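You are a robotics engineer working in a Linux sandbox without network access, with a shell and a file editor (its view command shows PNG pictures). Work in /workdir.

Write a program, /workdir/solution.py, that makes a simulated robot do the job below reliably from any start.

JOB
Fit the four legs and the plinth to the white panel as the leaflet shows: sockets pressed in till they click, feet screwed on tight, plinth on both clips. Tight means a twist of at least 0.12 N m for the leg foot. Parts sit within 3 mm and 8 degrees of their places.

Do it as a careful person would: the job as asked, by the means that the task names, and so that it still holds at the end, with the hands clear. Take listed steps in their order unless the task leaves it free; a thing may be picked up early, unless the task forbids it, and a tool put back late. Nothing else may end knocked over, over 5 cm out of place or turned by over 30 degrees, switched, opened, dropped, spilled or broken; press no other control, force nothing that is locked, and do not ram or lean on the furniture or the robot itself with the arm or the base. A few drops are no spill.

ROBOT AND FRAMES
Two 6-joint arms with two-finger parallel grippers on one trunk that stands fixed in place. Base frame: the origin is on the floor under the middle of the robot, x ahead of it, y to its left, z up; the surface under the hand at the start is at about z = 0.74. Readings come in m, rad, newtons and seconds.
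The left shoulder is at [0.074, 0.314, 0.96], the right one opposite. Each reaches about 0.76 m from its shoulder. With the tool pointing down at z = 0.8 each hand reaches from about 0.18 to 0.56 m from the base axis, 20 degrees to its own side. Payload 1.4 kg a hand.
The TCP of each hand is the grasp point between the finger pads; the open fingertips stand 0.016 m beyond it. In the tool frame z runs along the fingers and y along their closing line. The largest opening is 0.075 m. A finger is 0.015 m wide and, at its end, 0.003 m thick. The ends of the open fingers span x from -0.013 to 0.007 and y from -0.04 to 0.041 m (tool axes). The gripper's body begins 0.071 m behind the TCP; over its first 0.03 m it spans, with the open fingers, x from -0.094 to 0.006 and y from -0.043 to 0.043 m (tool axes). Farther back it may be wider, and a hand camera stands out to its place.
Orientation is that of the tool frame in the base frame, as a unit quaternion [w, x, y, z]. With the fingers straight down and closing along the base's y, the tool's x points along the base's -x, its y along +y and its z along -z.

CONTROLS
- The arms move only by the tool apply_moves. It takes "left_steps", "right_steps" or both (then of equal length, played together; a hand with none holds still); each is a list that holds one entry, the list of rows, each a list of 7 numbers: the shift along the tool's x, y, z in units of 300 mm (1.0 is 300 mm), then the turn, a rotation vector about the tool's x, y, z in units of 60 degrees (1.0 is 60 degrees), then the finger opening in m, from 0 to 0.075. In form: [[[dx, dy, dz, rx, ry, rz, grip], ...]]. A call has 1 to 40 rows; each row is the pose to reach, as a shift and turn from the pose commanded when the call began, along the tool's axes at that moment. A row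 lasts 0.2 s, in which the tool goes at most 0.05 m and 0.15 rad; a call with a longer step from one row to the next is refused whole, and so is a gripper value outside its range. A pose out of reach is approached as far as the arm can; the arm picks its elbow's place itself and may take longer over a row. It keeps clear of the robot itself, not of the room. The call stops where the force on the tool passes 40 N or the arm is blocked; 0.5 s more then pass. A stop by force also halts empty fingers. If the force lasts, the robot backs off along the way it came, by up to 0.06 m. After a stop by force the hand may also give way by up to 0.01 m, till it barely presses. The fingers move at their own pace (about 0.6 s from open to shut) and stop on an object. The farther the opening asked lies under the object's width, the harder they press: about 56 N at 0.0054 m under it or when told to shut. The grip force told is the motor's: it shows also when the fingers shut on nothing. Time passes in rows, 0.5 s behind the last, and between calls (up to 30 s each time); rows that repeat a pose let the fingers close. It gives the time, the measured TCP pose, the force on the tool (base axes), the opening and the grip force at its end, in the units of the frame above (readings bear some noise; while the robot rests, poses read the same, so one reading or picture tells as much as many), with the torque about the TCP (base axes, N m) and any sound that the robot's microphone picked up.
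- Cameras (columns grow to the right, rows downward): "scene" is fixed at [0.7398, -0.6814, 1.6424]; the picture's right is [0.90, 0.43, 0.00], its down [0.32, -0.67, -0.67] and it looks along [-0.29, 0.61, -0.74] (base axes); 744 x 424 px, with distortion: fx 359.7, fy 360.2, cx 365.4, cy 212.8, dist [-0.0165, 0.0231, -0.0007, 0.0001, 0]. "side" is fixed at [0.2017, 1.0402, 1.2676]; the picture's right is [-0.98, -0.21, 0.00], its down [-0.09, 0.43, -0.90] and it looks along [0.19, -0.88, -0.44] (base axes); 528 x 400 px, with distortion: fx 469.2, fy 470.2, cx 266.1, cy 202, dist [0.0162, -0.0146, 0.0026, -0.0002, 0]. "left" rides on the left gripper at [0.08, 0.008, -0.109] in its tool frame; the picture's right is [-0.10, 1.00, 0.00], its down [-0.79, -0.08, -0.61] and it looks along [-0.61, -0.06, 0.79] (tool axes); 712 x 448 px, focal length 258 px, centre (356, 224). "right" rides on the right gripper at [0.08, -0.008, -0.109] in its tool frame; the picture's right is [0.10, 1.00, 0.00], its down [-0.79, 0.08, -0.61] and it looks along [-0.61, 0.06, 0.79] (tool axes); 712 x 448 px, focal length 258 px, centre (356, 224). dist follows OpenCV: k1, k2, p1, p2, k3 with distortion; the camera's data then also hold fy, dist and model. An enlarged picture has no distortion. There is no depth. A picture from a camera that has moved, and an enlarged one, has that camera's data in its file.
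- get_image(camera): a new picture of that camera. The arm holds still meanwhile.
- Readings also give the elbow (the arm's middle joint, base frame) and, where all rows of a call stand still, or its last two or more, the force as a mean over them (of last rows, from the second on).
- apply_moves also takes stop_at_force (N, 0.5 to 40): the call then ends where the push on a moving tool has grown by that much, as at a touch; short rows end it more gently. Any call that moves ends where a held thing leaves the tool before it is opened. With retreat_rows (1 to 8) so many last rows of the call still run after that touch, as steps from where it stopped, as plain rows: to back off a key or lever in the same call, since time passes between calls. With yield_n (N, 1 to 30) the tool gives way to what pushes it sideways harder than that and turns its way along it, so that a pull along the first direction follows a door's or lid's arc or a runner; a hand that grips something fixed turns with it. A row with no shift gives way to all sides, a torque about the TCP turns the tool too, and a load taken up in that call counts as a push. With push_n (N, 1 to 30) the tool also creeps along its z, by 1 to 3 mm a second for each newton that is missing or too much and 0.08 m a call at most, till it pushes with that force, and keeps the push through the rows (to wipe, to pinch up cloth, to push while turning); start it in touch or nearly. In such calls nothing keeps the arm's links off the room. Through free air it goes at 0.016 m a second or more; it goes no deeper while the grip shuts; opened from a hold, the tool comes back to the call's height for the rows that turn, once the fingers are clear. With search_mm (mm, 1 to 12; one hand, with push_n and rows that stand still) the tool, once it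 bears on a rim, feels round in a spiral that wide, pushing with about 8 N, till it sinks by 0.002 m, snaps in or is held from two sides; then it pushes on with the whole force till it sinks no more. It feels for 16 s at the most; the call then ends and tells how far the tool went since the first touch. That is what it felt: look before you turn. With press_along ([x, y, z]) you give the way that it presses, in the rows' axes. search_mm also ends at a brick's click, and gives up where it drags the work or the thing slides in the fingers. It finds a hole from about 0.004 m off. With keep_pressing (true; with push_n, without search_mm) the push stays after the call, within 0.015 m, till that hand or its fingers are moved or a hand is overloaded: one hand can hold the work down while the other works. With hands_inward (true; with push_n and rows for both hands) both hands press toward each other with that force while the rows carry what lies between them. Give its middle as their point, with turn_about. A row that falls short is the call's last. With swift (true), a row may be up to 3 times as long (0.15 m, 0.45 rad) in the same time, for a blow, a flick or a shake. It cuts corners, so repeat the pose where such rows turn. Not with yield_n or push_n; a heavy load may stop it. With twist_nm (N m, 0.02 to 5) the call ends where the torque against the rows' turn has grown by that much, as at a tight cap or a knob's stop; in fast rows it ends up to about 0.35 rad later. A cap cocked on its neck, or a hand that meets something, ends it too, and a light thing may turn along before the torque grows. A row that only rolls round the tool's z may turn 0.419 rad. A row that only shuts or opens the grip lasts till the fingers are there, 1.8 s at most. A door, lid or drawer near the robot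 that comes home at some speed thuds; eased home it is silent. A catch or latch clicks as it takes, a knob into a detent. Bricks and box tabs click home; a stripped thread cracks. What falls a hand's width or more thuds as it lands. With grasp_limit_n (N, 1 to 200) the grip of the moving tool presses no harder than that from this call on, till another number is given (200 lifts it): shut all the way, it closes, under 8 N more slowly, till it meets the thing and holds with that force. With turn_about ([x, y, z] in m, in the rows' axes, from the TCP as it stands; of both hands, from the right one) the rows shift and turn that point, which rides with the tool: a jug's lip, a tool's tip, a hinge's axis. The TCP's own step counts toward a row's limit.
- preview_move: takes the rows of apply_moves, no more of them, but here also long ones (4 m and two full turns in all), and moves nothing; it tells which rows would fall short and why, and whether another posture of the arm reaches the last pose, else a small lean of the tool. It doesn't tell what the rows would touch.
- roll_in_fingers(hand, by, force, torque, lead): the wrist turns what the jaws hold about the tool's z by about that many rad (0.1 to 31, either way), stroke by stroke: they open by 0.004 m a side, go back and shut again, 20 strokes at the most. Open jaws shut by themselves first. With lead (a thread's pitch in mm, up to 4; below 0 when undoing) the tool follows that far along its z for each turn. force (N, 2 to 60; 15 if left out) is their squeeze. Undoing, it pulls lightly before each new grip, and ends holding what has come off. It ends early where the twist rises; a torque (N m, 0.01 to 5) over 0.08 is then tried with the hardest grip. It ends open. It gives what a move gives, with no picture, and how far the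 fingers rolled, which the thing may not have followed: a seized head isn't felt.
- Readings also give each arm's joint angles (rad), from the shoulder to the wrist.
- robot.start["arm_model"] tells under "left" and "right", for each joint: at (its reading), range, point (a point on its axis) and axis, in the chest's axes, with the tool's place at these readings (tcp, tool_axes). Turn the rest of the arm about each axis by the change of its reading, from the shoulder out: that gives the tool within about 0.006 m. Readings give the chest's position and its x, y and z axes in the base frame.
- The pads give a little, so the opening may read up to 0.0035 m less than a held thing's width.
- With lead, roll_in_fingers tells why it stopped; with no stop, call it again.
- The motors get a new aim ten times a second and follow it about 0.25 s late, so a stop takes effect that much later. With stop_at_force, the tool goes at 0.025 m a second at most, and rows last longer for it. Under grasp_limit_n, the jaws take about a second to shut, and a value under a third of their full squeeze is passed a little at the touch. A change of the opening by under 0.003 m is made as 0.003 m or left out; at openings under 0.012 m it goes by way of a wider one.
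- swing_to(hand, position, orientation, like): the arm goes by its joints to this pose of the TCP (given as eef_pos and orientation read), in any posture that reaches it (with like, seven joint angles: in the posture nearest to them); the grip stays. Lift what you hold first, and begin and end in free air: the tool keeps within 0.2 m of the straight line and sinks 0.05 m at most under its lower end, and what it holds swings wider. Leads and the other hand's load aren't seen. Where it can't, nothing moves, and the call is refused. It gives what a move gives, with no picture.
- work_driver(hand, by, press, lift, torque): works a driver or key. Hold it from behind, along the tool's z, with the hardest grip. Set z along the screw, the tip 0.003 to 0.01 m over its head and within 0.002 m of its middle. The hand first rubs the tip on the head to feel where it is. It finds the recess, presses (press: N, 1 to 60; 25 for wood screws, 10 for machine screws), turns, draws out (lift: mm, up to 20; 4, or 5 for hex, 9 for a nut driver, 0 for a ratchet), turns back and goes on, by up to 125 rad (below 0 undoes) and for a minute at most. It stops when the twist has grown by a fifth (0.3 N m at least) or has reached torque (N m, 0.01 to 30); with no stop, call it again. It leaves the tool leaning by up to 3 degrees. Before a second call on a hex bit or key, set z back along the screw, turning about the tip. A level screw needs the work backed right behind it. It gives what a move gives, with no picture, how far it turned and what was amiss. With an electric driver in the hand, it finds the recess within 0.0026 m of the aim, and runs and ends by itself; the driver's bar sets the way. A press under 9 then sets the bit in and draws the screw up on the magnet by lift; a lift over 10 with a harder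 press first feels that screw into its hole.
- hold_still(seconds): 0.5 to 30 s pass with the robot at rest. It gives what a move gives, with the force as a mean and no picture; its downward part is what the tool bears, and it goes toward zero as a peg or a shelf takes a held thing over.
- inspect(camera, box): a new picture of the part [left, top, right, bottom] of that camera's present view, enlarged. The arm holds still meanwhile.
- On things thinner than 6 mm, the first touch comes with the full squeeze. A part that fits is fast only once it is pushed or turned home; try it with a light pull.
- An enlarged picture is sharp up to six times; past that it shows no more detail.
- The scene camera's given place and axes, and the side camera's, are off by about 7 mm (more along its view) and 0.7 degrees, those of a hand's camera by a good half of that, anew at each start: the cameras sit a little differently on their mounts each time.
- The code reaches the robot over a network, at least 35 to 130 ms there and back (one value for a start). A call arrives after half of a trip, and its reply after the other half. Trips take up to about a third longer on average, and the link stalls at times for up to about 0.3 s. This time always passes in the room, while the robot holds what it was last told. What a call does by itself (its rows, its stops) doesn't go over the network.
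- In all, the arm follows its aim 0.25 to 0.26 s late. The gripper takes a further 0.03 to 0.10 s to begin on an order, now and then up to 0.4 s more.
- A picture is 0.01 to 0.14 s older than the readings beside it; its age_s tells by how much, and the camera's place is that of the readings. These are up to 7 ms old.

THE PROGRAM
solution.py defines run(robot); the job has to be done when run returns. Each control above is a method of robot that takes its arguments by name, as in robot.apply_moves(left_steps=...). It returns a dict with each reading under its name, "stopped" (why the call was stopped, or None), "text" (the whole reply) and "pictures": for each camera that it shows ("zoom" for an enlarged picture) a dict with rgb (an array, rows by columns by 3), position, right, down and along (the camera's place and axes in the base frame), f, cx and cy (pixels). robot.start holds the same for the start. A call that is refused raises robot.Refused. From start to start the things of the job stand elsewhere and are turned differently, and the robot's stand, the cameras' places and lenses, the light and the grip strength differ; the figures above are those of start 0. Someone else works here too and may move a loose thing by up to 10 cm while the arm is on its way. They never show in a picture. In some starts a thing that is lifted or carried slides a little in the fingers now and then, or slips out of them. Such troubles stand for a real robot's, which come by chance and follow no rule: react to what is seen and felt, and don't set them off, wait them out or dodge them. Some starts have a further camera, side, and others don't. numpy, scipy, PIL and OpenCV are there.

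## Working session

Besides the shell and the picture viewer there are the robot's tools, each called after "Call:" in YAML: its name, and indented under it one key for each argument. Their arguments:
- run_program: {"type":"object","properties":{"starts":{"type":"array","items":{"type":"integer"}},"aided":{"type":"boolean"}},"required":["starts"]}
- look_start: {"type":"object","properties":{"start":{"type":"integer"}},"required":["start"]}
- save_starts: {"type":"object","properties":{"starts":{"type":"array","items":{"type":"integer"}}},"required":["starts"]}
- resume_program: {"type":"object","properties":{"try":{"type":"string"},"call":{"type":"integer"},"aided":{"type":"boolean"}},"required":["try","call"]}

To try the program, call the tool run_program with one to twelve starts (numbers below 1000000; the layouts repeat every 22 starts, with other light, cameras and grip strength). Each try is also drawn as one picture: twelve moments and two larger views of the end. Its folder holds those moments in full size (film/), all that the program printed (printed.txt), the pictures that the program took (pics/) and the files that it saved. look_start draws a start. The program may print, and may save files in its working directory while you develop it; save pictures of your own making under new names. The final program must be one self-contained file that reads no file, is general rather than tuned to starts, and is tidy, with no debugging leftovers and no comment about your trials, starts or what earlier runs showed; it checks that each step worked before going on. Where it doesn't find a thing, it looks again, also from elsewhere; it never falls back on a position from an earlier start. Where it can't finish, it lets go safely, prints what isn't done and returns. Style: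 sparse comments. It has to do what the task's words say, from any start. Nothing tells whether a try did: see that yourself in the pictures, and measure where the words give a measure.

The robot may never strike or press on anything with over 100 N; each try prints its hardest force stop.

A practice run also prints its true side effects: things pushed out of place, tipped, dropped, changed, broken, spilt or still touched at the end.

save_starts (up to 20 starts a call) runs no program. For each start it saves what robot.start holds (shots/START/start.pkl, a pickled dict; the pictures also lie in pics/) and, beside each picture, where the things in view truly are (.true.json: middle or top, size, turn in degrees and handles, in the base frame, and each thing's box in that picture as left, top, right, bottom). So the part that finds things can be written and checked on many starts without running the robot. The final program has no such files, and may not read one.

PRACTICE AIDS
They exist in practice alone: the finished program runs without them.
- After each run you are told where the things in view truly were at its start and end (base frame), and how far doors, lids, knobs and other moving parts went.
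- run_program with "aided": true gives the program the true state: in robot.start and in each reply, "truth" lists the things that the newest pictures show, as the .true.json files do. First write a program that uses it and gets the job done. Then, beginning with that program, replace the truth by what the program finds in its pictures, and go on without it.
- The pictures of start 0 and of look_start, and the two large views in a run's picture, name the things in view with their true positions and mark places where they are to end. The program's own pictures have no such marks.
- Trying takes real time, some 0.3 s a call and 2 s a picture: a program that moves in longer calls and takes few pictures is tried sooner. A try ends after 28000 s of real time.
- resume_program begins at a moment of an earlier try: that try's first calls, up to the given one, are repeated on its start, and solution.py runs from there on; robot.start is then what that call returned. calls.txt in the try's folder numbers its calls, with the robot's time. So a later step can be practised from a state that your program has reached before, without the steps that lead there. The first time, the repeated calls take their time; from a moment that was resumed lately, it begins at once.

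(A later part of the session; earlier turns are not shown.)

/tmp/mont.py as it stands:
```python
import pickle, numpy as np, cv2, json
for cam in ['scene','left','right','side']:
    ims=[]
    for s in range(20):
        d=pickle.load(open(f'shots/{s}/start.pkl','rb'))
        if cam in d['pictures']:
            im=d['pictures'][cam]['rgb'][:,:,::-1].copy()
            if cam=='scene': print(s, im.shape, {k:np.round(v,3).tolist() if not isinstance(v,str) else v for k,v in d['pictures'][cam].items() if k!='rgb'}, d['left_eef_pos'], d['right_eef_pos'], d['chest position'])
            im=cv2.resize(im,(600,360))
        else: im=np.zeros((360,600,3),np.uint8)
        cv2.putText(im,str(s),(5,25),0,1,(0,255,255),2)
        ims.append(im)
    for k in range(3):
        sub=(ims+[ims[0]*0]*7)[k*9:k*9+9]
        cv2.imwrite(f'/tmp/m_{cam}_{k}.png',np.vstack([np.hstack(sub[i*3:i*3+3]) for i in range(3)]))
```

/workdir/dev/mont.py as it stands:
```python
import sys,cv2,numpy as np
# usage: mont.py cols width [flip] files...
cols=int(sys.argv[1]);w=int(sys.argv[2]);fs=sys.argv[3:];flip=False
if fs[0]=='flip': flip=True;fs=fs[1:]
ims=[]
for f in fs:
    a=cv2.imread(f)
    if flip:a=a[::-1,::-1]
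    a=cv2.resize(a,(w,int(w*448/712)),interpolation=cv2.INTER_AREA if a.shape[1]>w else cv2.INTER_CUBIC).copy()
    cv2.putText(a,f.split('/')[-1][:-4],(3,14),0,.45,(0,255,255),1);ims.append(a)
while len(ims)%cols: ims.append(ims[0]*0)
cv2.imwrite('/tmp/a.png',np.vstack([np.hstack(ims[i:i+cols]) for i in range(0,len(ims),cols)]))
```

```bash
cd /workdir; cat dev/p5_room.py dev/p7_grasp.py; cat dev/ld.py; cat dev/p3_vision.py
```

```text
# ---------------------------------------------------------------- keeping clear

FIXTURES = [Body("robot", pose(), [box((-100, 159), (-424, 424), (700, 909))]),
            *(Body("robot", pose(), [Round(880, 1030, 62, BLACK, at=(60, y))]) for y in (300, -300)),
            Body("wall", pose(), [box((850, 1000), (-900, 900), (700, 1500))])]
UNSEEN = Body("unseen", pose(), [box((200, 800), (-750, 750), (740, 900))])
PALM = [(x * MM, y * MM, -68 * MM) for x in range(-77, 0, 17) for y in range(-30, 31, 20)]
HAND_POINTS = np.vstack([solid.skin(16 * MM) for solid in HOUSING + CAMERA_ARM] + [PALM])
FINGER_POINTS = np.vstack([solid.skin(9 * MM) for solid in fingers(0.002)[::2]])


def arm_cloud(arm, q, width):
    """Points and their radii that cover the hand and the links behind it, for joint angles q (n, 6)."""
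    T, places, axes = arm.frames(q)
    hand = np.vstack([FINGER_POINTS, HAND_POINTS]) @ T[:, :3, :3].transpose(0, 2, 1) + T[:, None, :3, 3]
    hand[:, :len(FINGER_POINTS)] += np.sign(FINGER_POINTS[:, 1:2]) * (T[:, :3, 1] * np.c_[width / 2 - MM])[:, None]
    motor = places[:, 4] + 0.045 * axes[:, 4]
    links = [places[:, 4], motor, (motor + places[:, 3]) / 2]
    links += [places[:, 3] + t * (places[:, 2] - places[:, 3]) for t in (0, 0.15, 0.3, 0.5, 0.75, 1)]
    radii = np.r_[np.zeros(hand.shape[1]), np.full(len(links), 0.042)]
    return np.concatenate([hand, np.stack(links, 1)], 1), radii


def clearance(points, radii, bodies, enough=0.04, table=True):
    """For each set of points (n, m, 3), the least distance to the table and the bodies."""
    radii, flat = np.broadcast_to(radii, points.shape[:2]).ravel(), points.reshape(-1, 3)
    columns, least = flat.T.copy(), np.minimum(flat[:, 2] - TABLE * table - radii, enough)
    for body in bodies:
        corners = apply(body.T, body.points)
        low, high = corners.min(0) - enough, corners.max(0) + enough
        near = np.flatnonzero((columns[1] + radii > low[1]) & (columns[1] - radii < high[1]))
        for k in (2, 0):
            near = near[(columns[k, near] + radii[near] > low[k]) & (columns[k, near] - radii[near] < high[k])]
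        if len(near):
            least[near] = np.minimum(least[near], body.distance(flat[near]) - radii[near])
    return least.reshape(points.shape[:2]).min(1)


def carried(arm, q, part, hold):
    T = arm.truly(q) @ hold
    return part.points @ T[:, :3, :3].transpose(0, 2, 1) + T[:, None, :3, 3]


def as_obstacle(arm, q, width):
    points, radii = arm_cloud(arm, q[None], width)
    links = [Body("link", pose(p)) for p in points[0][radii > 0]]
    return links + [Body("hand", arm.truly(q), fingers(width) + HOUSING + CAMERA_ARM)]


def climb(arm, q, room):
    """Small steps from the joint angles q toward height and room."""
    path, steps = [q], unit(np.random.default_rng(0).normal(size=(70, 6))) * [0.025, 0.025, 0.04, 0.06, 0.06, 0.08]
    while len(path) < 22:
        near = path[-1] + steps[slack(path[-1] + steps) > min(slack(path[-1]), 0.02) - 1e-6]
        free = room(near)
        worth = arm.truly(near)[:, 2, 3] + 0.025 * np.log(np.clip(free, 0, 0.03) + 0.003) + 10 * np.minimum(free, 0)
        path.append(near[worth.argmax()])
    return path[::3]


def route(arm, goal, bodies):
    """A way to the joint angles that keeps clear of the bodies, rising from the shoulder where need be."""

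    def room(q):
        free = clearance(*arm_cloud(arm, q, arm.width), bodies)
        if arm.held:
            free = np.minimum(free, clearance(carried(arm, q, arm.held, arm.hold), 0.0, bodies))
        return free

    def raised(q, by):
        return np.maximum(q - by * np.array([0, 1, -0.25 * (by > 0.5), 0, 0, 0]), np.minimum(LOW, q))

    def paths():
        yield from arches([arm.q], [goal])
        if best[0] < -0.008:
            out, into = climb(arm, arm.q, room), climb(arm, goal, room)[::-1]
            for ends in ((out, [goal]), ([arm.q], into), (out, into)):
                yield from arches(*ends)

    def arches(out, into):
        for up, down in sorted(itertools.product((0, 0.12, 0.25, 0.45, 0.7), repeat=2), key=sum):
            yield [*out, raised(out[-1], up), raised(into[0], down), *into]

    ends = np.array([arm.q, goal])
    tight, spots = room(ends), arm.truly(ends)[:, :3, 3]
    best = (-np.inf,)
    for path in paths():
        q = np.vstack([np.linspace(a, b, int(abs(b - a).max() / 0.05) + 2) for a, b in zip(path, path[1:])])
        away = norm(arm.truly(q)[:, None, :3, 3] - spots)
        wanted = np.minimum(0.03, (np.minimum(tight, 0.03) - 0.003 + 0.15 * away).min(1))
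        free = room(q)
        best = max(best, ((free - wanted).min(), path[1:], free.min()), key=lambda way: way[0])
        if best[0] >= 0:
            break
    log("route %.4f %.4f" % (best[0], best[2]), len(best[1])) if best[0] < -0.005 or len(best[1]) > 3 else 0
    if best[0] < -0.015 and best[2] < min(tight.min() - 0.002, 0.006):
        raise Trouble(f"the {arm.side} arm finds no free way")
    return best[1]


def viewpoint(arm, target, heading, tilt, distance, aside=0.0):
    """Joint angles from which the camera sees the target, clear of the fingers."""
    R = pointing(heading, tilt)
    ray = arm.mount[:3, :3] @ unit(np.array([aside, -0.42, 1]))
    return arm.joints(pose(target - R @ (arm.mount[:3, 3] + ray * distance), R))


def bearing(arm, point):
    return np.arctan2(point[1] - arm.base[1], point[0] - arm.base[0])


def lookout(arm, target, aside, tilt, distance, bodies):
    """The viewpoint nearest to the one asked for that the arm can take with room to spare."""
    for more, farther in sorted(itertools.product(range(0, 50, 5), (0, 0.03, 0.06, 0.1, -0.04)),
                                key=lambda change: change[0] + 400 * abs(change[1])):
        q = viewpoint(arm, target, bearing(arm, target) + aside * DEG, (tilt + more) * DEG, distance + farther)
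        if slack(q) > 0.06 and arm.bend(q) > 0.3 and clearance(*arm_cloud(arm, q[None], arm.width), bodies)[0] > 0.025:
            return q
    return None


# ---------------------------------------------------------------- choosing grasps

# Width between the fingers, height of the pinch on the part, how far beyond the TCP the pinch lies,
# and how far the part can slide without falling (mm).
GRIPS = {"socket": (43, 30, 5, 16), "tube": (34, 100, 0, 32), "foot": (51, 38, 3, 16), "clip": (42, 13, 9, 8),
         "plinth": (16, 131, 4, 16)}
FLAT = ("panel", "block", "high block", "robot")
AJAR = 0.018
# The last stations on the way to a grasp: back along the fingers, and up.
APPROACH, FROM_THE_SIDE = ((0.03, 0), (0.03, 0.05)), ((0.025, 0), (0.05, 0))


@functools.cache
def grasps(kind):
    """Tool poses in the part's frame, and widths. The poses in one row hold the part alike."""
    width, height, beyond, _ = GRIPS[kind]

    def row(tilt, headings, x=0.0, width=width, y=0.0, height=height, beyond=beyond):
        return np.array([pose(np.array([x, y, height]) * MM, pointing(heading * DEG, tilt * DEG))
                         @ pose(np.array([2, 0, -beyond]) * MM) for heading in headings]), width * MM

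    if kind == "clip":
        rows = [row(tilt, [heading], *((6.75, 55.5) if abs(heading) == 90 else ()))
                for tilt in (-25, 0, 20, 35, 42, 50) for heading in range(-180, 180, 15)]
        rows += [row(tilt, [heading], 6.75, 55.5) for tilt in (-42, -50) for heading in (-90, 90)]
        rows += [row(-46, [heading]) for heading in (-180, -150, -135, -45, -30, 0, 30, 45, 135, 150)]
        rows += [(pose(CLIP_TOP * MM * Z, turn(X * np.pi)) @ tools, width) for tools, width in rows]
    elif kind == "plinth":
        rows = [row(tilt, [90 * sign], 8, y=-back * sign) for sign in (1, -1)
                for tilt, back in ((0, 0), (20, 0), (33, 0), (40, 14), (45, 20), (52, 30), (60, 34))]
    else:
        rows = [row(tilt, range(0, 360, 10)) for tilt in [*range(-180, 180, 10), 15, 25, 35, 45, 55]]
    if kind == "tube":
        rows += [row(sign * tilt, range(0, 360, 10), height=height, beyond=8) for sign in (1, -1)
                 for height, tilts in ((108, range(40, 131, 10)), (63, range(60, 131, 15))) for tilt in tilts]
    points = np.vstack([solid.skin(4 * MM) for solid in SHAPES[kind]])
    rows = [(tools, width) for tools, width in rows
            if Body("hand", tools[0], fingers(width + 2 * MM) + HOUSING + CAMERA_ARM).distance(points).min() > 0]
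    return tuple(np.array(v) for v in zip(*rows))


def round_grasps(places, beyond):
    """Tool poses round a part's axis, 10 degrees apart: one row for each tilt and height."""
    return np.array([[pose(height * MM * Z, pointing(heading * DEG, tilt * DEG)) @ pose(np.array([2, 0, -beyond]) * MM)
                      for heading in range(0, 360, 10)] for tilt, height in places])


TUBE_HOLDS = round_grasps(itertools.product((-70, -62, -54, -46, 70), (60, 72, 84)), 7)
FOOT_TURNS = round_grasps([(tilt, 38) for tilt in (0, 8, 16, 24, 32, 40, 48, 56, 64, 72)], 4)


def backed(T, back, up=0.0):
    """Tool poses drawn back along the fingers and raised."""
    T = T.copy()
    T[..., :3, 3] += up * Z - back * T[..., :3, 2]
    return T


def ratings(arm, tools, widths, bodies, rises=(), reserve=0.0, approach=APPROACH):
    """How well the arm can come to each tool pose with open fingers, and rise from it; -inf where it can't."""
    q = arm.joints(np.array([backed(tools, *way) for way in [(0, 0), *approach, *((0, up) for up in rises)]]))
    spare = slack(q).min(0)
    rating = np.full(spare.shape, -np.inf)
    able = (spare > 0.03) & (tools[..., 2, 2] < -0.3) & (arm.bend(q).min(0) > 0.19 + reserve)
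    if able.any():
        q = q[:, able]
        cloud = arm_cloud(arm, q.reshape(-1, 6), np.tile(np.broadcast_to(widths, len(tools))[able.nonzero()[0]] + AJAR, len(q)))
        flat, loose = (clearance(*cloud, [body for body in bodies if (body.kind in FLAT) == low], enough, low)
                       .reshape(len(q), -1).min(0) for low, enough in ((True, 0.005), (False, 0.013)))
        ease = np.minimum(spare[able] / 0.25, 1) - np.arccos(-tools[able][:, 2, 2]) - abs(q[0, :, 4:]) @ [0.6, 0.15]
        rating[able] = np.where((flat > MM) & (loose > 2 * MM), 150 * loose + 100 * flat + ease, -np.inf)
    return rating
exec(open('/workdir/dev/tools.py').read())
def log(*a): print(*a)
def show(*a,**k): pass
class U(pickle.Unpickler):
    def persistent_load(s,i): return None if i[0]=='robot' else globals()[i[1]]
def state(run,n): return U(open(f'/workdir/runs/{run}/state_{n}.pkl','rb')).load()
def seen(path):
    v,b,o,extra=U(open('/workdir/runs/'+path,'rb')).load()
    v.rgb=cv2.imdecode(v.rgb,1);return v,[Body(*x) for x in b],[Body(*x) for x in o],extra
def run_views(run,B,lo=0,hi=10**9):
    out=[]
    for f in sorted(glob.glob(f'/workdir/runs/{run}/pics/*.png'),key=lambda f:int(f.split('/')[-1].split('_')[0])):
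        n=int(f.split('/')[-1].split('_')[0]);side=f[:-4].split('_')[-1]
        if side not in('left','right') or not lo<=n<=hi: continue
        j=json.load(open(f[:-4]+'.json'));j['rgb']=np.ascontiguousarray(cv2.imread(f)[:,:,::-1])
        arm=B.arms[side=='right'];arm.arrive(nudged(camera_pose(j),arm.skew)@inv(arm.mount));arm.width=0.075
        v=View(j,arm.T@arm.true_mount(),arm.own_bodies(arm.T));v.n=n;v.width=0.075;out.append(v)
    return out
def first_state(run):
    n=min(int(f.split('_')[-1][:-4]) for f in glob.glob(f'/workdir/runs/{run}/state_*.pkl'));return state(run,n)[0]
def convert(B):
    """old state -> new model"""
    if len(B.arms[0].errors)==17: return B
    P=Body('panel',B.table.copy())
    for a in B.arms:
        a.sightings=[(q-PLAY*w,s,r) for q,w,s,r in a.sightings];a.errors=np.zeros(17);a.urge=a.way.copy();a.calibrate(P,a is B.arms[0])
    change=P.T@inv(B.table)
    for b in {id(b):b for b in B.things+[B.panel]}.values(): b.T=change@b.T
    B.table=P.T;return B

# ---------------------------------------------------------------- pictures and model fitting

class View:
    """A picture, its camera's pose, and the bodies of the robot that hide a part of it."""

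    def __init__(self, picture, T, hidden=()):
        self.rgb, self.T, self.hidden = np.asarray(picture["rgb"]), T, list(hidden)
        self.f, self.centre = picture["f"], np.array([picture["cx"], picture["cy"]]) - PIXEL_ORIGIN
        self.size = np.array(self.rgb.shape[1::-1])

    @property
    def eye(self):
        return self.T[:3, 3]

    def covered(self, bodies):
        """The pixels in which the bodies lie."""
        mask = np.zeros(self.rgb.shape[:2], np.uint8)
        for body in bodies:
            for solid in body.solids:
                pixels, depth = self.project(apply(body.T, solid.skin(10 * MM)))
                if (depth > 0.01).sum() > 2:
                    cv2.fillConvexPoly(mask, cv2.convexHull(np.int32(8 * pixels[depth > 0.01])), 1, shift=3)
        return mask

    def uncovered(self, bodies=()):
        return 1 - cv2.dilate(self.covered(self.hidden + list(bodies)), np.ones((5, 5), np.uint8))

    def from_above(self, image, grid):
        """The image's values on a level grid of points; zero where the picture doesn't show them."""
        corner = np.array([grid[0, 1] - grid[0, 0], grid[1, 0] - grid[0, 0], grid[0, 0] - self.eye])
        lens = np.array([[self.f, 0, self.centre[0]], [0, self.f, self.centre[1]], [0, 0, 1]])
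        values = cv2.warpPerspective(image, lens @ (corner @ self.T[:3, :3]).T, grid.shape[1::-1],
                                     flags=cv2.INTER_NEAREST | cv2.WARP_INVERSE_MAP)
        x, y, z = grid[:, :1, 0] - self.eye[0], grid[:1, :, 1] - self.eye[1], grid[0, 0, 2] - self.eye[2]
        ahead = x * self.T[0, 2] + y * self.T[1, 2] + z * self.T[2, 2]
        values[(ahead < 0.03) | (x * x + y * y + z * z > 0.65 ** 2)] = 0
        return values

    def project(self, points):
        p = (np.asarray(points) - self.eye) @ self.T[:3, :3]
        return self.centre + self.f * p[..., :2] / np.maximum(p[..., 2:], 1e-3), p[..., 2]

    def rays(self, pixels):
        return unit(np.c_[(pixels - self.centre) / self.f, np.ones(len(pixels))]) @ self.T[:3, :3].T

    def inside(self, pixels, border=1):
        return ((pixels >= border) & (pixels < self.size - 1 - border)).all(-1)

    def shows(self, points, others=()):
        """Which points lie in the picture with nothing in front of them."""
        pixels, depth = self.project(points)
        front = trace(self.eye, unit(points - self.eye), self.hidden + list(others))[0]
        return self.inside(pixels) & (depth > 0.02) & (front > norm(points - self.eye))


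PIXEL_ORIGIN = 0.5


def trace(eye, rays, bodies):
    """For each ray the distance to the first body, that body's number and its expected colour."""
    depth, owner, colour = np.full(len(rays), np.inf), np.full(len(rays), -1), np.tile(WOOD, (len(rays), 1))
    for k, body in enumerate(bodies):
        to = body.middle - eye
        near = np.flatnonzero((to @ to - np.maximum(rays @ to, 0) ** 2) < body.radius ** 2 * 1.1)
        if not len(near):
            continue
        R = body.T[:3, :3]
        o, d = (eye - body.T[:3, 3]) @ R, rays[near] @ R
        for solid in body.solids:
            t, normal, light = solid.hit(o, d)
            first = t < depth[near]
            if first.any():
                up = np.clip(normal[first] @ R[2], -0.2, 1)[:, None]
                i = near[first]
                depth[i], owner[i] = t[first], k
                colour[i] = (solid.side + up * (solid.colour - solid.side)) * light[first, None]
    return depth, owner, colour


def expected_edges(body, view, others, step, outline, vague=False):
    """The body's edge points that should show: places, pixels, normals and colour steps across them.

    With vague, a faint outline has a step of zero, which stands for any step.
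    """
    local_eye = apply(inv(body.T), view.eye)
    points, tangents = (np.vstack(v) for v in zip(*(s.edges(local_eye, step) for s in body.solids)))
    points, tangents = apply(body.T, points), tangents @ body.T[:3, :3].T
    pixels, depth = view.project(points)
    keep = view.inside(pixels, 4) & (depth > 0.03)
    points, tangents, pixels, depth = points[keep], tangents[keep], pixels[keep], depth[keep]
    normals = unit(view.project(points + 1e-5 * tangents)[0] - pixels)[:, ::-1] * [1, -1]
    aside = normals * (0.12 * MM * view.f / depth)[:, None]
    bodies = [body] + list(others) + view.hidden
    far, owner, colour = trace(view.eye, view.rays(np.vstack([pixels - aside, pixels + aside])), bodies)
    far, owner, colour = far.reshape(2, -1), owner.reshape(2, -1), colour.reshape(2, -1, 3)
    behind = far - norm(points - view.eye)
    change = np.log(colour[1] + 10) - np.log(colour[0] + 10)
    faint = vague & (norm(change) < 0.8) & (behind.max(0) > 0.008)
    change[faint] = 0
    keep = (owner == 0).any(0) & (behind > -MM).any(0) & (owner <= len(others)).all(0)
    keep = np.flatnonzero(keep & (faint | (norm(change) > (0.8 if outline else 0.3))))
    cell = 0.5 * step * view.f / norm(body.middle - view.eye)
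    keep = keep[np.unique(np.floor(pixels[keep] / cell) @ [1, 1e4], return_index=True)[1]]
    return points[keep], pixels[keep], normals[keep], change[keep]


def find_edges(view, pixels, normals, change, reach):
    """How far along its normal each expected edge lies in the picture, and how plain it is there."""
    pitch = max(0.5, reach / 20)
    s = np.arange(-int(reach / pitch) - 5, int(reach / pitch) + 6) * pitch
    along = normals[:, ::-1] * [1, -1]
    profile = 0
    for side in (-1.0, 0.0, 1.0):
        at = ((pixels + side * along)[:, None] + s[:, None] * normals[:, None]).astype(np.float32)
        profile = profile + cv2.remap(view.rgb, at, None, cv2.INTER_LINEAR, borderMode=cv2.BORDER_REPLICATE) / 3.0
    level, faint = np.log(profile + 10), ~change.any(1, keepdims=True)
    steps = level[:, 6:] - level[:, :-6]
    rise = np.where(faint, norm(steps), (steps * unit(change)[:, None]).sum(2)) / np.where(faint, 0.7, norm(change)[:, None])
    peak = (rise[:, 1:-1] >= rise[:, :-2]) & (rise[:, 1:-1] >= rise[:, 2:])
    merit = np.minimum(rise[:, 1:-1], 0.5) * peak * (1 - 0.5 * (s[4:-4] / s[-4]) ** 2)
    best, rows = merit.argmax(1), np.arange(len(pixels))
    level = (profile * unit(np.where(faint, steps[rows, best + 1], change))[:, None]).sum(2)
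    slope = (level[:, 2:] - level[:, :-2])[rows[:, None], best[:, None] + np.arange(7)]
    weight = np.maximum(slope - 0.5 * slope.max(1, keepdims=True), 0) + 1e-9
    offset = s[best + 4] + (weight * np.arange(-3, 4)).sum(1) / weight.sum(1) * pitch
    return offset, merit[rows, best]


def refine(body, views, doubt, others=(), reaches=(6, 3, 1.5, 1), play=0.01, step=2.5 * MM, vague=False):
    """Fits the body's pose to its edges in the views, each of which may be off by about play (mm).

    doubt is the spread of the pose that the body has now (mm and degrees, world axes) or its 6 x 6 information.
    Returns the share of the expected edges that were found in place, their number and the fit's information.
    """
    prior, views, n = body.T.copy(), [copy.copy(view) for view in views], 2 * len(views)
    if np.ndim(doubt) == 1:
        doubt = np.diag((np.array(doubt) * np.repeat([MM, DEG], 3)) ** -2.0)
    doubt = block_diag(doubt, np.eye(n) / (play * MM) ** 2)
    found, count, information, slid = 0.0, 0, np.zeros((6, 6)), np.zeros(n)
    sizes = [view.f / norm(body.middle - view.eye) for view in views]
    for reach in reaches:
        rows = []
        for k, view in enumerate(views):
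            points, pixels, normals, change = expected_edges(body, view, others, step, reach > 4, vague)
            if len(points):
                p = (points - view.eye) @ view.T[:3, :3]
                scale = view.f / p[:, 2]
                miss, merit = find_edges(view, pixels, normals, change, max(2.0, reach * MM * np.median(scale)))
                across = np.c_[normals, -(normals * p[:, :2]).sum(1) / p[:, 2]] * scale[:, None] @ view.T[:3, :3].T
                J = np.c_[across, np.cross(points - body.T[:3, 3], across), normals * sizes[k] @ np.eye(2, n, 2 * k)]
                rows.append((J, miss, merit > 0.1, scale, (norm(change) > 0.8) | ~change.any(1)))
        if not rows:
            continue
        J, miss, plain, scale, strong = (np.concatenate(v) for v in zip(*rows))
        noise = 0.3 + 0.12 * MM * scale
        d, pull = np.zeros(6 + n), doubt @ np.r_[gap(body.T, prior), -slid]
        for soft in (1.0, 0.7, 0.45, 0.3, 0.2, 0.2):
            width = np.maximum(noise * 1.5, soft * reach * MM * scale)
            weight = plain / (1 + ((miss - J @ d) / width) ** 2) ** 2 / (noise + width / 3) ** 2 / 4
            information = J.T @ (J * weight[:, None])
            d = np.linalg.solve(information + doubt, J.T @ (weight * miss) + pull)
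        body.T, slid = nudged(body.T, d[:3], d[3:6]), slid + d[6:]
        for view, size, shift in zip(views, sizes, d[6:].reshape(-1, 2)):
            view.centre = view.centre + size * shift
        agree = plain & (abs(miss - J @ d) < 2.2 * noise)
        count, weight = int(agree.sum()), np.where(strong, 1, 0.15)
        found = agree @ weight / weight.sum()
    return found, count, information[:6, :6]


def hinged(body, frame, spreads):
    """Information on the body's pose from spreads (mm, degrees) along and about a frame's axes."""
    lever = block_diag(frame[:3, :3].T, frame[:3, :3].T)
    lever[:3, 3:] = frame[:3, :3].T @ np.cross(frame[:3, 3] - body.T[:3, 3], np.eye(3))
    return lever.T @ np.diag((np.array(spreads) * np.repeat([MM, DEG], 3)) ** -2.0) @ lever
```

```bash
cd /workdir; cat dev/p6_find.py; cat dev/build.py dev/L; ls runs | tail -30; nproc
```

```text
# ---------------------------------------------------------------- finding things

PANEL_TOP = TABLE + 0.018


def square_grid(x, y):
    return np.stack(np.meshgrid(x, y, [0.0], indexing="ij"), -1)[:, :, 0]


def table_grid(pitch):
    return square_grid(np.arange(0.13, 0.82, pitch), np.arange(-0.78, 0.78, pitch))


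def best_match(grid, layers, shapes, half, yaws):
    """Scores and yaws of the best match at each grid point; shapes(x, y) gives one kernel for each layer."""
    pitch = grid[1, 0, 0] - grid[0, 0, 0]
    u = square_grid(*[np.arange(-int(half / pitch), int(half / pitch) + 1) * pitch] * 2)
    scores = np.array([sum(cv2.filter2D(layer.astype(np.float32), -1, kernel * 1.0, borderType=cv2.BORDER_CONSTANT)
                           for layer, kernel in zip(layers, shapes(*np.moveaxis(u @ turn(Z * yaw), -1, 0)[:2])))
                       for yaw in yaws])
    return scores.max(0), np.asarray(yaws)[scores.argmax(0)]


def peaks(score, least, apart, most):
    tops = np.argwhere((score == ndimage.maximum_filter(score, 2 * apart + 1)) & (score > least))
    return sorted(map(tuple, tops), key=lambda at: -score[at])[:most]


def share(mask):
    return mask / mask.sum()


def spot_panel(view):
    """The panel's rough pose: a white rectangle with a blue stripe."""
    grid = table_grid(0.005) + Z * PANEL_TOP
    rgb, ok = view.from_above(view.rgb, grid).astype(float), view.from_above(view.uncovered(), grid) > 0
    white = (rgb.min(2) > 0.72 * np.percentile(rgb.min(2)[ok], 98)) & ok
    blue = (rgb[..., 2] > 1.25 * rgb[..., 0] + 5) & ok

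    def shapes(x, y):
        out = np.maximum(abs(x) - 0.135, abs(y) - 0.15)
        return np.where(out < 0, 1, -1 * (out < 0.04)), 20 * ((abs(x - 0.128) < 0.006) & (abs(y) < 0.15))

    layers = np.where(white, 1.0, -0.5) * ok, cv2.GaussianBlur(blue * 1.0, (0, 0), 3)
    score, yaw = best_match(grid, layers, shapes, 0.24, np.arange(-30, 31, 3) * DEG)
    at = np.unravel_index(score.argmax(), score.shape)
    return pose(grid[at], turn(Z * yaw[at]))


def sight_panel(arm, view, guess, rough):
    """Adds the panel, as this view shows it, to the arm's sightings."""
    seen = Body("panel", guess)
    reaches = ((30, 25, 18, 12) if rough else ()) + (12, 8, 5, 3, 2, 1.5)
    found, count, information = refine(seen, [view], [25, 25, 25, 5, 5, 5], reaches=reaches, step=7 * MM)
    if found < 0.55 or count < 45:
        return False
    lever = np.eye(6)
    lever[:3, 3:] = np.cross(seen.T[:3, 3] - view.eye, np.eye(3))
    spread = np.linalg.inv(information + np.eye(6)) + lever @ np.diag(np.repeat([4e-4, 8e-4], 3) ** 2) @ lever.T
    arm.sightings.append((view.q, inv(view.T) @ seen.T, np.linalg.cholesky(np.linalg.inv(spread)).T))
    return True


BARE, DARK, LEAFY = 1, 2, 3


def tones(view):
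    """The picture against the bare table's colour: lightness, greyness, and a class for each pixel."""
    grid = square_grid(np.arange(0.27, 0.7, 0.01), np.arange(-0.6, 0.6, 0.01)) + Z * TABLE
    table = np.log(view.from_above(view.rgb * view.uncovered()[..., None], grid).reshape(-1, 3) + 8.0)
    wood = table[(table[:, 0] - table[:, 2] > 0.27) & (table[:, 0] - table[:, 1] < 0.33)]
    wood = np.median(wood, 0) if len(wood) > 20 else np.log(WOOD * 0.8)
    r, g, b = np.moveaxis(np.log(view.rgb + np.float32(8)) - np.float32(wood), -1, 0)
    kind = np.where((g < -1.0) | (b - r > 0.28) & (g < 0.05), DARK, BARE)
    kind[(g - r > 0.12) & (2 * g - r - b > 0.02) & (g > -1.2)] = LEAFY
    return np.clip(np.stack([128 + 100 * g, 128 + 100 * (b - r), kind * view.uncovered()], -1), 0, 255).astype(np.uint8)


class Survey:
    """What a set of views shows on the table."""

    def __init__(self, views):
        self.views, self.tones = views, [tones(view) for view in views]

    def hide(self, bodies):
        for view, image in zip(self.views, self.tones):
            image[..., 2] *= view.uncovered(bodies)

    def gather(self, grid):
        return np.moveaxis([view.from_above(image, grid) for view, image in zip(self.views, self.tones)], -1, 0)

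    def filled(self, grid, kind):
        """In what share of the views the points are of this class."""
        classes = self.gather(grid)[2]
        return (classes == kind).sum(0) / np.maximum((classes > 0).sum(0), 2.3)

    def surface(self, grid):
        """Mean lightness and greyness at the points, from the views in which no part hides them."""
        light, grey, classes = self.gather(grid)
        bare = classes == BARE
        return [((layer - np.float32(128)) * bare).sum(0) / (bare.sum(0) + 0.3) / 100 for layer in (light, grey)]

    def classes_at(self, points):
        found = []
        for view, image in zip(self.views, self.tones):
            pixels, depth = view.project(points)
            ok = view.inside(pixels) & (depth > 0.03)
            u, v = np.where(ok[:, None], pixels + 0.5, 0).astype(int).T
            found.append(image[v, u, 2] * ok)
        return np.array(found)

    def best_for(self, body):
        """The numbers of the views that show the body best."""
        shown = (self.classes_at(apply(body.T, body.points[::max(1, len(body.points) // 24)])) > 0).mean(1)
        worth = shown ** 3 / norm(body.middle - [view.eye for view in self.views])
        return [i for i in np.argsort(-worth)[:4] if worth[i] > 0.3]

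    def fitted(self, body, others, doubt, reaches=(8, 5, 3, 1.5)):
        """Fits the body to the views that show it best; gives the share of its edges that were found."""
        views = [self.views[i] for i in self.best_for(body)]
        near = [other for other in others if norm(other.middle - body.middle) < 0.2 + other.radius]
        found, count, _ = refine(body, views, doubt, near, reaches, 1.0, 4 * MM)
        return found if count > 30 and len(views) > 1 else 0.0

    def blocks(self):
        grid = table_grid(0.004)
        light, grey = self.surface(grid + Z * (TABLE + 0.02))

        def shapes(x, y):
            out = np.maximum(abs(x), abs(y)) - 0.075
            return [share(out < 0) - share((out > 0) & (out < 0.016))]

        warm = np.clip(0.5 * light - grey, 0, 0.25) * (grey < 0.1)
        score, yaw = best_match(grid, [warm], shapes, 0.13, np.arange(-45, 45, 3) * DEG)
        tops = sorted(peaks(score, 0.08, 35, 2), key=lambda at: at[1])
        return [Body(kind, pose(grid[at] + Z * TABLE, turn(Z * yaw[at])))
                for kind, at in zip(("high block", "block"), tops)]

    def leaflet(self, panel):
        grid = table_grid(0.004) + Z * TABLE
        _, grey, classes = self.gather(grid)
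        paper = ((grey > 140) & (classes > 0)).sum(0) / np.maximum((classes > 0).sum(0), 1)
        paper[panel.distance(grid + 0.009 * Z) < 0.015] = 0

        def shapes(x, y):
            out = np.maximum(-x, abs(y) - 0.21)
            return [share((out < 0) & (x < 0.05)) - share((out > 0) & (out < 0.02) & (x < 0.03))]

        score, yaw = best_match(grid, [paper * (grid[..., 0] > panel.T[0, 3])], shapes, 0.25, np.arange(-20, 21, 2) * DEG)
        log("leaflet", score.max())
        return [Body("leaflet", pose(grid[at], turn(Z * yaw[at]))) for at in peaks(score, 0.35, 50, 1)]

    def plinth(self, others):
        grid = table_grid(0.004)

        def shapes(x, y):
            out = np.maximum(abs(x) - 0.008, abs(y) - 0.15)
            return [share(out < 0) - 0.5 * share((out > 0.004) & (out < 0.025))]

        top = self.filled(grid + Z * (TABLE + 0.143), LEAFY) ** 2
        score, yaw = best_match(grid, [top], shapes, 0.18, np.arange(0, 180, 3) * DEG)
        for at in peaks(score, 0.2, 30, 2):
            sides = []
            for flip in (0, np.pi):
                T = pose(grid[at] + Z * (TABLE + 0.008), turn(Z * (yaw[at] + flip))) @ pose(-8 * MM * X)
                body = Body("plinth", T)
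                found = self.fitted(body, others, [15, 15, 6, 2, 2, 5], (15, 12, 8, 5, 3, 1.5))
                rails = apply(body.T, [(-7 * MM, y * MM, SLOT_HEIGHT * MM) for y in (-110, -90, 90, 110)])
                facing = [(view.eye - body.middle) @ body.T[:3, 0] < -0.1 for view in self.views]
                classes = self.classes_at(rails)[facing]
                sides.append(((classes == DARK).sum() / ((classes > 0).sum() + 4), found, body))
            _, found, body = max(sides, key=lambda side: side[0])
            if found > 0.3:
                return body
        return None

    def clips(self, others):
        grid, candidates = table_grid(0.002), []

        def shapes(x, y):
            r, tab = np.hypot(x, y), (x > 0.02) & (x < 0.035) & (abs(y) < np.where(x > 0.031, 0.009, 0.003))
            return [share((abs(r - 0.0195) < 0.002) | tab) - 0.5 * share((abs(r - 0.0265) < 0.002) & ~tab)
                    - 0.5 * share(abs(r - 0.013) < 0.002)]

        for level in (TABLE, PANEL_TOP + 0.002):
            light, grey = self.surface(grid + Z * (level + CLIP_TOP * MM))
            pale = np.clip(light, -0.3, 0.6) + np.minimum(grey, 0.6 - grey)
            score, yaw = best_match(grid, [pale], shapes, 0.04, np.arange(0, 360, 12) * DEG)
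            candidates += [(score[at], pose(grid[at] + Z * level, turn(Z * yaw[at])))
                           for at in peaks(score, 0.08, 12, 6)]
        fits = []
        for _, T in sorted(candidates, key=lambda c: -c[0])[:8]:
            body = Body("clip", T)
            fits.append((self.fitted(body, others, [5, 5, 3, 3, 3, 12], (4, 3, 2, 1.5)), body))
        return fits

    def dark_guesses(self):
        """Resting poses that fill the space which is dark in all views, likeliest first."""
        pitch = 0.006
        grid, guesses = table_grid(pitch), []
        hull = [self.filled(grid + Z * (TABLE + z), DARK) ** 3 for z in np.arange(0.003, 0.165, pitch)]
        hull = np.pad(np.float32(hull), ((0, 4), (16, 16), (16, 16)))
        for kind in ("socket", "tube", "foot"):
            poses = resting_poses(kind)
            scores = np.zeros((len(poses), *grid.shape[:2]), np.float32)
            for T, score in zip(poses, scores):
                for points, sign in zip(inside_and_outside(kind), (1, -1)):
                    cells = np.round(apply(T, points) / pitch - [-16, -16, 0.5]).astype(int)
                    cells = cells[cells[:, 2] >= 0]
                    score += sign / len(cells) * sum(hull[k, i:i + len(score), j:j + score.shape[1]]
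                                                     for i, j, k in cells)
            for i, j in peaks(scores.max(0), 0.22, 5, 14):
                near = np.s_[max(i - 2, 0):i + 3, max(j - 2, 0):j + 3]
                for T, score in zip(poses, scores):
                    weight = np.exp(40 * score[near])[..., None]
                    at = (grid[near] * weight).sum((0, 1)) / weight.sum() + Z * TABLE
                    if score[near].max() > 0.6 * scores[:, i, j].max():
                        guesses.append((score[near].max() + 0.2 * (lean(T) < 0.1), kind, nudged(T, at)))
        return [guess[1:] for guess in sorted(guesses, key=lambda guess: -guess[0])]

    def dark_parts(self, others):
        fits = []
        for kind, T in self.dark_guesses():
            body = Body(kind, T)
            tried = [found for found, old in fits if norm(old.middle - body.middle) < 0.025]
            taken = any(found > 0.68 and old.distance(body.middle) < 0.015 for found, old in fits)
            if not taken and len(tried) < 50 and len(fits) < 400:
                fits.append((self.fitted(body, others, [8, 8, 4, 12, 12, 12]), body))
        return fits

    def overlap(self, body, ground):
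        """The dark and the bare area that the body covers in a mean view, in square metres."""
        sunk = any(under.distance(apply(body.T, 8 * MM * Z)) < 0 for under in ground)
        body = Body(body.kind, body.T, body.solids[sunk:])
        areas, seen = np.zeros(4), 0.01
        for i in self.best_for(body):
            view = self.views[i]
            inner = cv2.erode(view.covered([body]), np.ones((3, 3), np.uint8))
            counts, depth = np.bincount(self.tones[i][..., 2][inner > 0], minlength=4), view.project(body.middle)[1]
            areas += counts * (depth / view.f) ** 2 * depth / norm(body.middle - view.eye)
            seen += counts[1:].sum() / max(counts.sum(), 1)
        return areas[DARK] / seen, areas[BARE] / seen

    def bore_shows(self, T, others):
        """How much the views speak for a dark bore at the top end of a tube at T."""
        mouth = apply(T, ring(12) * 0.004 + TUBE_TOP * MM * Z)
        flank, votes = apply(T, np.outer(np.linspace(0.04, 0.086, 12), Z)), 0.0
        for view in self.views:
            facing = unit(view.eye - mouth[0]) @ T[:3, 2] - 0.3
            if facing > 0 and view.shows(np.vstack([mouth, flank]), others).all():
                dark, lit = (view.rgb[tuple(np.int32(view.project(points)[0] + 0.5).T[::-1])].mean(1) + 3
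                             for points in (mouth, flank))
                votes += facing ** 2 * np.log(0.22 * np.median(lit) / np.percentile(dark, 20))
        return votes

    def parts(self, ground, fixed):
        """The loose parts on the table or the ground bodies, apart from the fixed ones."""
        self.hide(fixed)
        parts, ranked = [], []
        for found, body in self.dark_parts(ground + fixed):
            if found > 0.4:
                dark, bare = self.overlap(body, ground)
                ranked.append((max(dark - bare, 0) * found ** 2, body, dark > 2.3 * bare))
        ranked += [(found * 1e-7, body, found > 0.5) for found, body in self.clips(ground + fixed)]
        for _, body, likely in sorted(ranked, key=lambda entry: -entry[0]):
            points = apply(body.T, inside_and_outside(body.kind)[0])
            if likely and all((other.distance(points) < 0).mean() < 0.1 for other in fixed + parts):
                body.found = self.fitted(body, ground + fixed + parts, [4, 4, 4, 6, 6, 6], (3, 1.5))
                if body.found > 0.4:
                    parts.append(body)
        for tube in (part for part in parts if part.kind == "tube" and lean(part.T) > 0.8):
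            others = [body for body in ground + fixed + parts if body is not tube]
            tube.T = max(tube.T, tube.T @ pose(TUBE_TOP * MM * Z, turn(X * np.pi)), key=lambda T: self.bore_shows(T, others))
        return parts


RESTING_LEANS = {"socket": (0, 27, 103, 180), "tube": (0, 90), "foot": (0, 61, 90, 180), "clip": (0,)}


def resting(kind, tilt, heading):
    """The pose of a part that rests on the plane z = 0, with its middle over the origin."""
    body = Body(kind, pose(R=turn(Z * heading) @ turn(Y * tilt)))
    return nudged(body.T, -np.r_[body.middle[:2], apply(body.T, body.points)[:, 2].min()])


@functools.cache
def resting_poses(kind):
    poses = []
    for tilt in RESTING_LEANS[kind]:
        levels = (0, 0.007, 0.018) if tilt == 0 else (0, 0.018) if tilt > 20 else (0,)
        for level, heading in itertools.product(levels, range(0, 360, 30 if tilt % 180 else 360)):
            poses.append(nudged(resting(kind, tilt * DEG, heading * DEG), Z * level))
    return poses


@functools.cache
def inside_and_outside(kind):
    body = Body(kind, pose())
    points = np.random.default_rng(0).uniform(body.points.min(0) - 0.014, body.points.max(0) + 0.014, (3000, 3))
    distance = body.distance(points)
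    return points[distance < -MM][:60], points[(distance > 0.006) & (distance < 0.014)][:80]
"""python3 dev/build.py [experiment.py]: concatenates the parts into solution.py"""
import glob,sys
parts=sorted(glob.glob('/workdir/dev/p[0-9]*.py'))
src=''.join(open(f).read() for f in parts)
for extra in sys.argv[1:]: src+='\n\n'+open('/workdir/dev/'+extra).read()
compile(src,'solution.py','exec')
open('/workdir/solution.py','w').write(src);print(len(src.splitlines()),'lines')
#!/bin/bash
# dev/L run : the log without noise
grep -v -E 'apply_moves  stops so far: [0-9]+(, the hardest at [0-9]+ N)?$|^trim|^seated' /workdir/runs/$1/log.txt
032_start3
033_start3
034_start3
035_start3
036_start3
037_start3
038_start3
039_start3
040_start3
041_start3
042_start3
043_start3
044_start3
045_start11
045_start2
045_start5
045_start8
046_start3
047_start3
048_start3
049_start3
050_start3
051_start3
052_start11
052_start3
052_start5
052_start7
053_start11
053_start5
053_start7
2
```

```bash
cd /workdir; dev/L 052_start7 | grep -n "#####\|!!!!!\|checkpoint" | tail -40; dev/L 052_start7 | sed -n '/fit_plinth/,$p' | cut -c1-170 | head -120
```

```text
6:##### fit_socket (65, -100) t53 t97
34:== checkpoint 109 fit_socket
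35:##### fit_socket (65, 100) t148 t97
58:== checkpoint 139 fit_socket
59:##### fit_socket (-95, -100) t188 t97
85:== checkpoint 170 fit_socket
86:##### fit_socket (-95, 100) t228 t97
108:== checkpoint 196 fit_socket
109:##### fit_tube (65, -100) t264 t97
133:== checkpoint 228 fit_tube
134:##### fit_tube (65, 100) t307 t97
154:== checkpoint 256 fit_tube
155:##### fit_tube (-95, -100) t340 t97
175:== checkpoint 283 fit_tube
176:##### fit_tube (-95, 100) t378 t97
196:== checkpoint 309 fit_tube
197:##### fit_clip (65, -100) t413 t97
234:== checkpoint 360 fit_clip
235:##### fit_clip (65, 100) t478 t485
278:== checkpoint 414 fit_clip
279:##### fit_foot (65, -100) t561 t492
319:== checkpoint 520 fit_foot
320:##### fit_foot (65, 100) t568 t796
357:== checkpoint 643 fit_foot
358:##### fit_foot (-95, -100) t1029 t801
395:== checkpoint 763 fit_foot
396:##### fit_foot (-95, 100) t1034 t1255
433:== checkpoint 881 fit_foot
434:##### tighten (65, -100) t1482 t1258
449:== checkpoint 913 tighten
450:##### tighten (65, 100) t1533 t1542
467:== checkpoint 947 tighten
468:##### tighten (-95, -100) t1607 t1598
484:== checkpoint 976 tighten
485:##### tighten (-95, 100) t1653 t1660
502:== checkpoint 1011 tighten
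503:##### fit_plinth None t1725 t1717
528:== checkpoint 1046 drawn
552:== checkpoint 1069 hover
614:== checkpoint 1149 fit_plinth
##### fit_plinth None t1725 t1717
draw 0.98 -> 2.69 ('right', (-95, -100), array([-0.05,  0.02,  0.  ]), array([-0.0361,  0.0065,  0.    ,  0.    ,  0.    , -0.1459]))
sight leg 0.71 127 [-5.7 -1.9  0.5 -3.5  3.5  0. ]
  [v101]
grasp miss [-1.7 -1.  -2.4 -2.7  0.2 -4.9] open 0.066
  width 0.0333 0.034
  drawn 1.5 [-39.4351  20.3668   0.2253] [ 5.  -0.3 -0.7]
  drawn 2.2 [-40.1193  20.6806  -0.4389] [ 1.3 -3.4  2.9]
  drawn 2.9000000000000004 [-40.3312  20.9174  -0.5177] [ 0.  -1.7  3.7]
  drawn 3.6000000000000005 [-49.6928  22.135   -0.6167] [-2.2 -1.6  1.5]
route 0.0030 0.0113 10
panel 0.98 447 [-1.1 -2.9  0.   0.8 -0.1 -0.1]
draw 2.85 -> 3.25 None
  anchor 0.80 650 [ 0.5 -1.5 -0.3 -1.9 -2.4 -2.2]
  anchor 0.83 728 [ 0.1 -1.  -0.7 -2.1  2.   0.1]
measure clip 0.73 163 [ -0.1   0.2  -1.    1.    7.1 -30.4]
  [v102]
  [v103]
clip off -1.0884293684118516
  anchor 0.79 659 [-0.2 -0.3 -0.  -1.9 -0.2 -3.6]
  anchor 0.83 692 [ 0.8 -0.3  0.2 -0.5  2.2 -2.5]
measure clip 0.80 198 [ -0.1  -0.8  -0.9   2.1   6.6 -14.3]
  [v104]
  [v105]
clip off -0.8453712429976105
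== checkpoint 1046 drawn
plinth grasp right 2 2.756408523618287 2.4934079869857717
relook plinth 0.99 86 [  1.7  -0.1   0.4  -1.3 -10.    3.3]
  [v106]
grasp miss [-3.1  0.4 -1.   2.6  6.2  0.1] open 0.048
  width 0.0159 0.016
weigh 4.27 [-0.4  5.1 -9.3 15.2 -3.1  5.1] [ 1. -1. -1.  1. -1. -1.] [ -0.   -4.7  -4.5 -11.6   2.6  -0.7]
weigh 3.88 [  0.    4.5 -18.1  10.8  -3.8  -3.7] [ 1. -1. -1.  1. -1.  1.] [ -0.   -4.7  -4.4 -11.1   2.6  -0.7]
carry 0.010784695375298364
weigh 5.19 [ -1.9 -39.3  13.5 -11.  -18.1 -13. ] [ 1.  1. -1.  1.  1.  1.] [ 0.  -6.6 -4.1 -7.6  5.5 -0.5]
hang [ 2.9  2.5  3.3  3.4 -7.1  1.2]
weigh 5.91 [ -1.5 -35.5  27.9 -10.8 -18.4 -13.8] [ 1.  1. -1.  1.  1.  1.] [ 0.  -6.7 -4.2 -8.3  5.4 -0.4]
hang [  5.3   4.1   2.9   7.7 -15.1   1.7]
weigh 5.96 [ -2.  -32.1  17.2   5.  -17.5 -14.2] [ 1.  1.  1. -1.  1.  1.] [ 0.  -6.7 -4.2 -8.7  5.4 -0.3]
hang [ 2.4  2.5  2.   3.4 -7.1  1.2]
weigh 6.42 [ -2.1 -31.4  14.7  -1.9 -17.8 -13.4] [1. 1. 1. 1. 1. 1.] [ 0.  -6.7 -4.2 -8.3  5.4 -0.4]
  anchor 0.86 485 [ 0.9  0.1 -0.1 -8.9 -0.5  2.4]
  anchor 0.91 485 [ 1.5  1.2  0.4 -5.1 -0.3 -2.8]
  anchor 0.92 502 [ 1.7  1.6 -0.8 -4.2 -6.3 -5.6]
measure plinth 0.78 725 [-1.4 -2.2 -5.6 -6.   0.8  0.9]
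  [v107]
  [v108]
  [v109]
plinth off [18.9562  0.4636 30.4061] [-0.0936 -0.3784  0.1211]
== checkpoint 1069 hover
hang [  6.4   6.    3.2  13.8 -17.    0.2]
weigh 4.89 [ -1.5  -3.7  13.   13.6 -20.3   2.4] [ 1. -1.  1. -1.  1. -1.] [ 0.  -6.6 -4.3 -9.   5.4 -0.4]
hang [-0.8  0.6 -2.4  0.6  0.9  4.1]
  trimmed [ 0.9  1.8 31.5] [0.1177 0.4135 0.4291]
  lowered [-2.2 -1.9 18.2] [ 6.   2.9 -1.3]
  borne [-3.1 -3.6  6.7] [ 1.6  0.4 -2.1]
  anchor 0.87 468 [ 1.  -0.1 -0.7 -8.   2.5  2.3]
  anchor 0.87 377 [ 0.6  0.2 -1.4 -7.5 -1.2  0.8]
  anchor 0.86 376 [ 0.9  0.5 -1.3  1.1  0.5  2.8]
measure plinth 0.77 603 [ 1.6  0.5  2.5  6.8 -1.9 -2.1]
  [v110]
  [v111]
  [v112]
plinth off [-1.6851 -2.8268  9.2615] [-1.051   1.7156  0.1981]
  stand [1.  1.9 0.6] [-0. -0. -2.]
  stand [0.8 1.6 0.3] [-0.2566 -0.3409 -2.    ]
  stand [ 0.6  1.4 -0. ] [-0.4541 -0.6308 -2.    ]
  stand [0.7 1.4 0.1] [-0.6114 -0.8992 -2.    ]
  stand [ 1.7  0.6 -0.4] [-0.7877 -1.1488 -2.    ]
  stand [-0.1  1.6 -0.1] [-1.1478 -1.2189 -2.    ]
  stand [ 1.4 -0.7 -0.6] [-1.1694 -1.5424 -2.    ]
  stand [-0.9  1.2 -0.4] [-1.4287 -1.3653 -2.    ]
  stood [ 0.2  1.9 -0.1]
  anchor 0.88 476 [ 1.3 -0.1 -0.7 -8.9  3.4  2.3]
  anchor 0.87 383 [ 0.5  0.1 -1.3 -8.3  1.1  0.5]
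  anchor 0.82 388 [ 0.9  0.4 -1.1  2.2  5.7  0.6]
measure plinth 0.78 679 [ 0.7  1.   1.9  5.5 -6.7 -1.5]
  [v113]
  [v114]
  [v115]
plinth off [0.7128 2.9962 1.797 ] [ 0.6039 -0.3406 -0.0314]
plinth grasp right 2 2.4934079869857717 2.4934079869857717
relook plinth 0.94 90 [-0.3  0.1 -1.4 -5.1 16.1  1.9]
  [v116]
grasp miss [-0.5  0.1 -0.7  1.4  0.1  5.3] open 0.048
  width 0.0159 0.016
  anchor 0.87 455 [ 0.7 -0.8 -0.3 -8.3  3.4  0.7]
  anchor 0.87 377 [ 0.9  0.2 -1.6 -8.2  0.8  0.5]
  anchor 0.84 402 [ 1.   0.7 -1.3  2.6  6.8 -0.5]
measure plinth 0.73 583 [ 0.9 -0.1  2.2  8.5 -6.  -1.5]
  [v117]
  [v118]
  [v119]
plinth off [0.7435 3.1612 2.1963] [ 0.6138  0.3513 -0.0169]
  stand [1.1 3.9 2.7] [-0. -0. -2.]
  stand [2.4 1.7 2.1] [-0.3326 -0.6    -2.    ]
  stand [-0.1  3.2  2.1] [-0.8688 -0.8609 -2.    ]
  stand [ 1.5 -0.   1.6] [-0.9471 -1.4609 -2.    ]
  stand [-1.2  1.8  2.1] [-1.248  -1.4051 -2.    ]
  stand [ 0.9 -0.5  1.6] [-1.0643 -1.8052 -2.    ]
  stand [-0.9  1.4  1.8] [-1.2257 -1.6749 -2.    ]
  stand [ 1.2 -1.1  2.2] [-1.0849 -1.9835 -2.    ]
  stood [ 0.4 -0.2  2. ]
  anchor 0.89 487 [ 0.8  0.2 -0.8 -8.7  3.1  2.7]
  anchor 0.87 373 [ 0.8  0.2 -1.6 -8.5  0.1  1.1]
  anchor 0.84 383 [ 1.   1.  -1.5  0.3  0.6  0.3]
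measure plinth 0.79 655 [-0.5  2.3 -0.1  5.4 -8.7  1.2]
  [v120]
  [v121]
  [v122]
plinth off [-0.3635  1.9772  1.8301] [ 0.6365 -0.2428  0.1033]
== checkpoint 1149 fit_plinth
```

```bash
cd /workdir; dev/L 052_start5 | grep -n -B12 -A12 "v096" | cut -c1-160; python3 dev/mont.py 3 600 runs/052_start5/v096_*.jpg runs/052_start11/v080_*.jpg runs/052_start11/v067_*.jpg
```

```text
434-##### fit_foot (-95, 100) t1423 t1449
435-plan foot value 2.86 right [ 0.6837 -0.2189  0.7614] lean 1 tilt 45 None
436-relook foot 0.56 86 [-0.6  1.1  1.7 -1.8 26.1  0.2]
437-  [v093]
438-grasp miss [-2.1  1.4  0.1  1.4 11.7  4.8] open 0.075
439-  width 0.0501 0.051000000000000004
440-hold 0.34/16 0.79/77 [ 3.4 -2.1 -7.8 -7.3  2.7  2. ]
441-  [v094]
442-route -0.0001 0.0266 10
443-hold 0.54/41 0.60/48 [  1.5   2.5   1.   16.7 -17.6   2.1]
444-  [v095]
445-seat tube 0.26 39 [-0.8  2.   0.1  9.9 -3.1  0. ]
446:  [v096]
447-!!!!! the place for the foot is not to be seen
448-== checkpoint 859 fault
449-hold 0.76/81 0.76/81 [-1.4  0.8 -1.3 10.4 -1.1 -8.8]
450-  [v098]
451-set down [ 2.8536 -0.567   3.7255]
452-panel 0.99 576 [-0.2  0.1 -0.1 -0.7  0.9  0.7]
453-leaflet 0.91726995
454-stock [('foot', 0.88, [0.337, -0.538, 0.763], 1)] [ 0.5774 -0.3916  0.8228]
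455-== checkpoint 912 stock
456-##### fit_foot (-95, 100) t1535 t1564
457-plan foot value 2.50 right [ 0.3373 -0.5376  0.7627] lean 1 tilt 30 None
458-relook foot 0.73 97 [-2.9 -0.3  3.2  7.9 12.4 -0.5]
```

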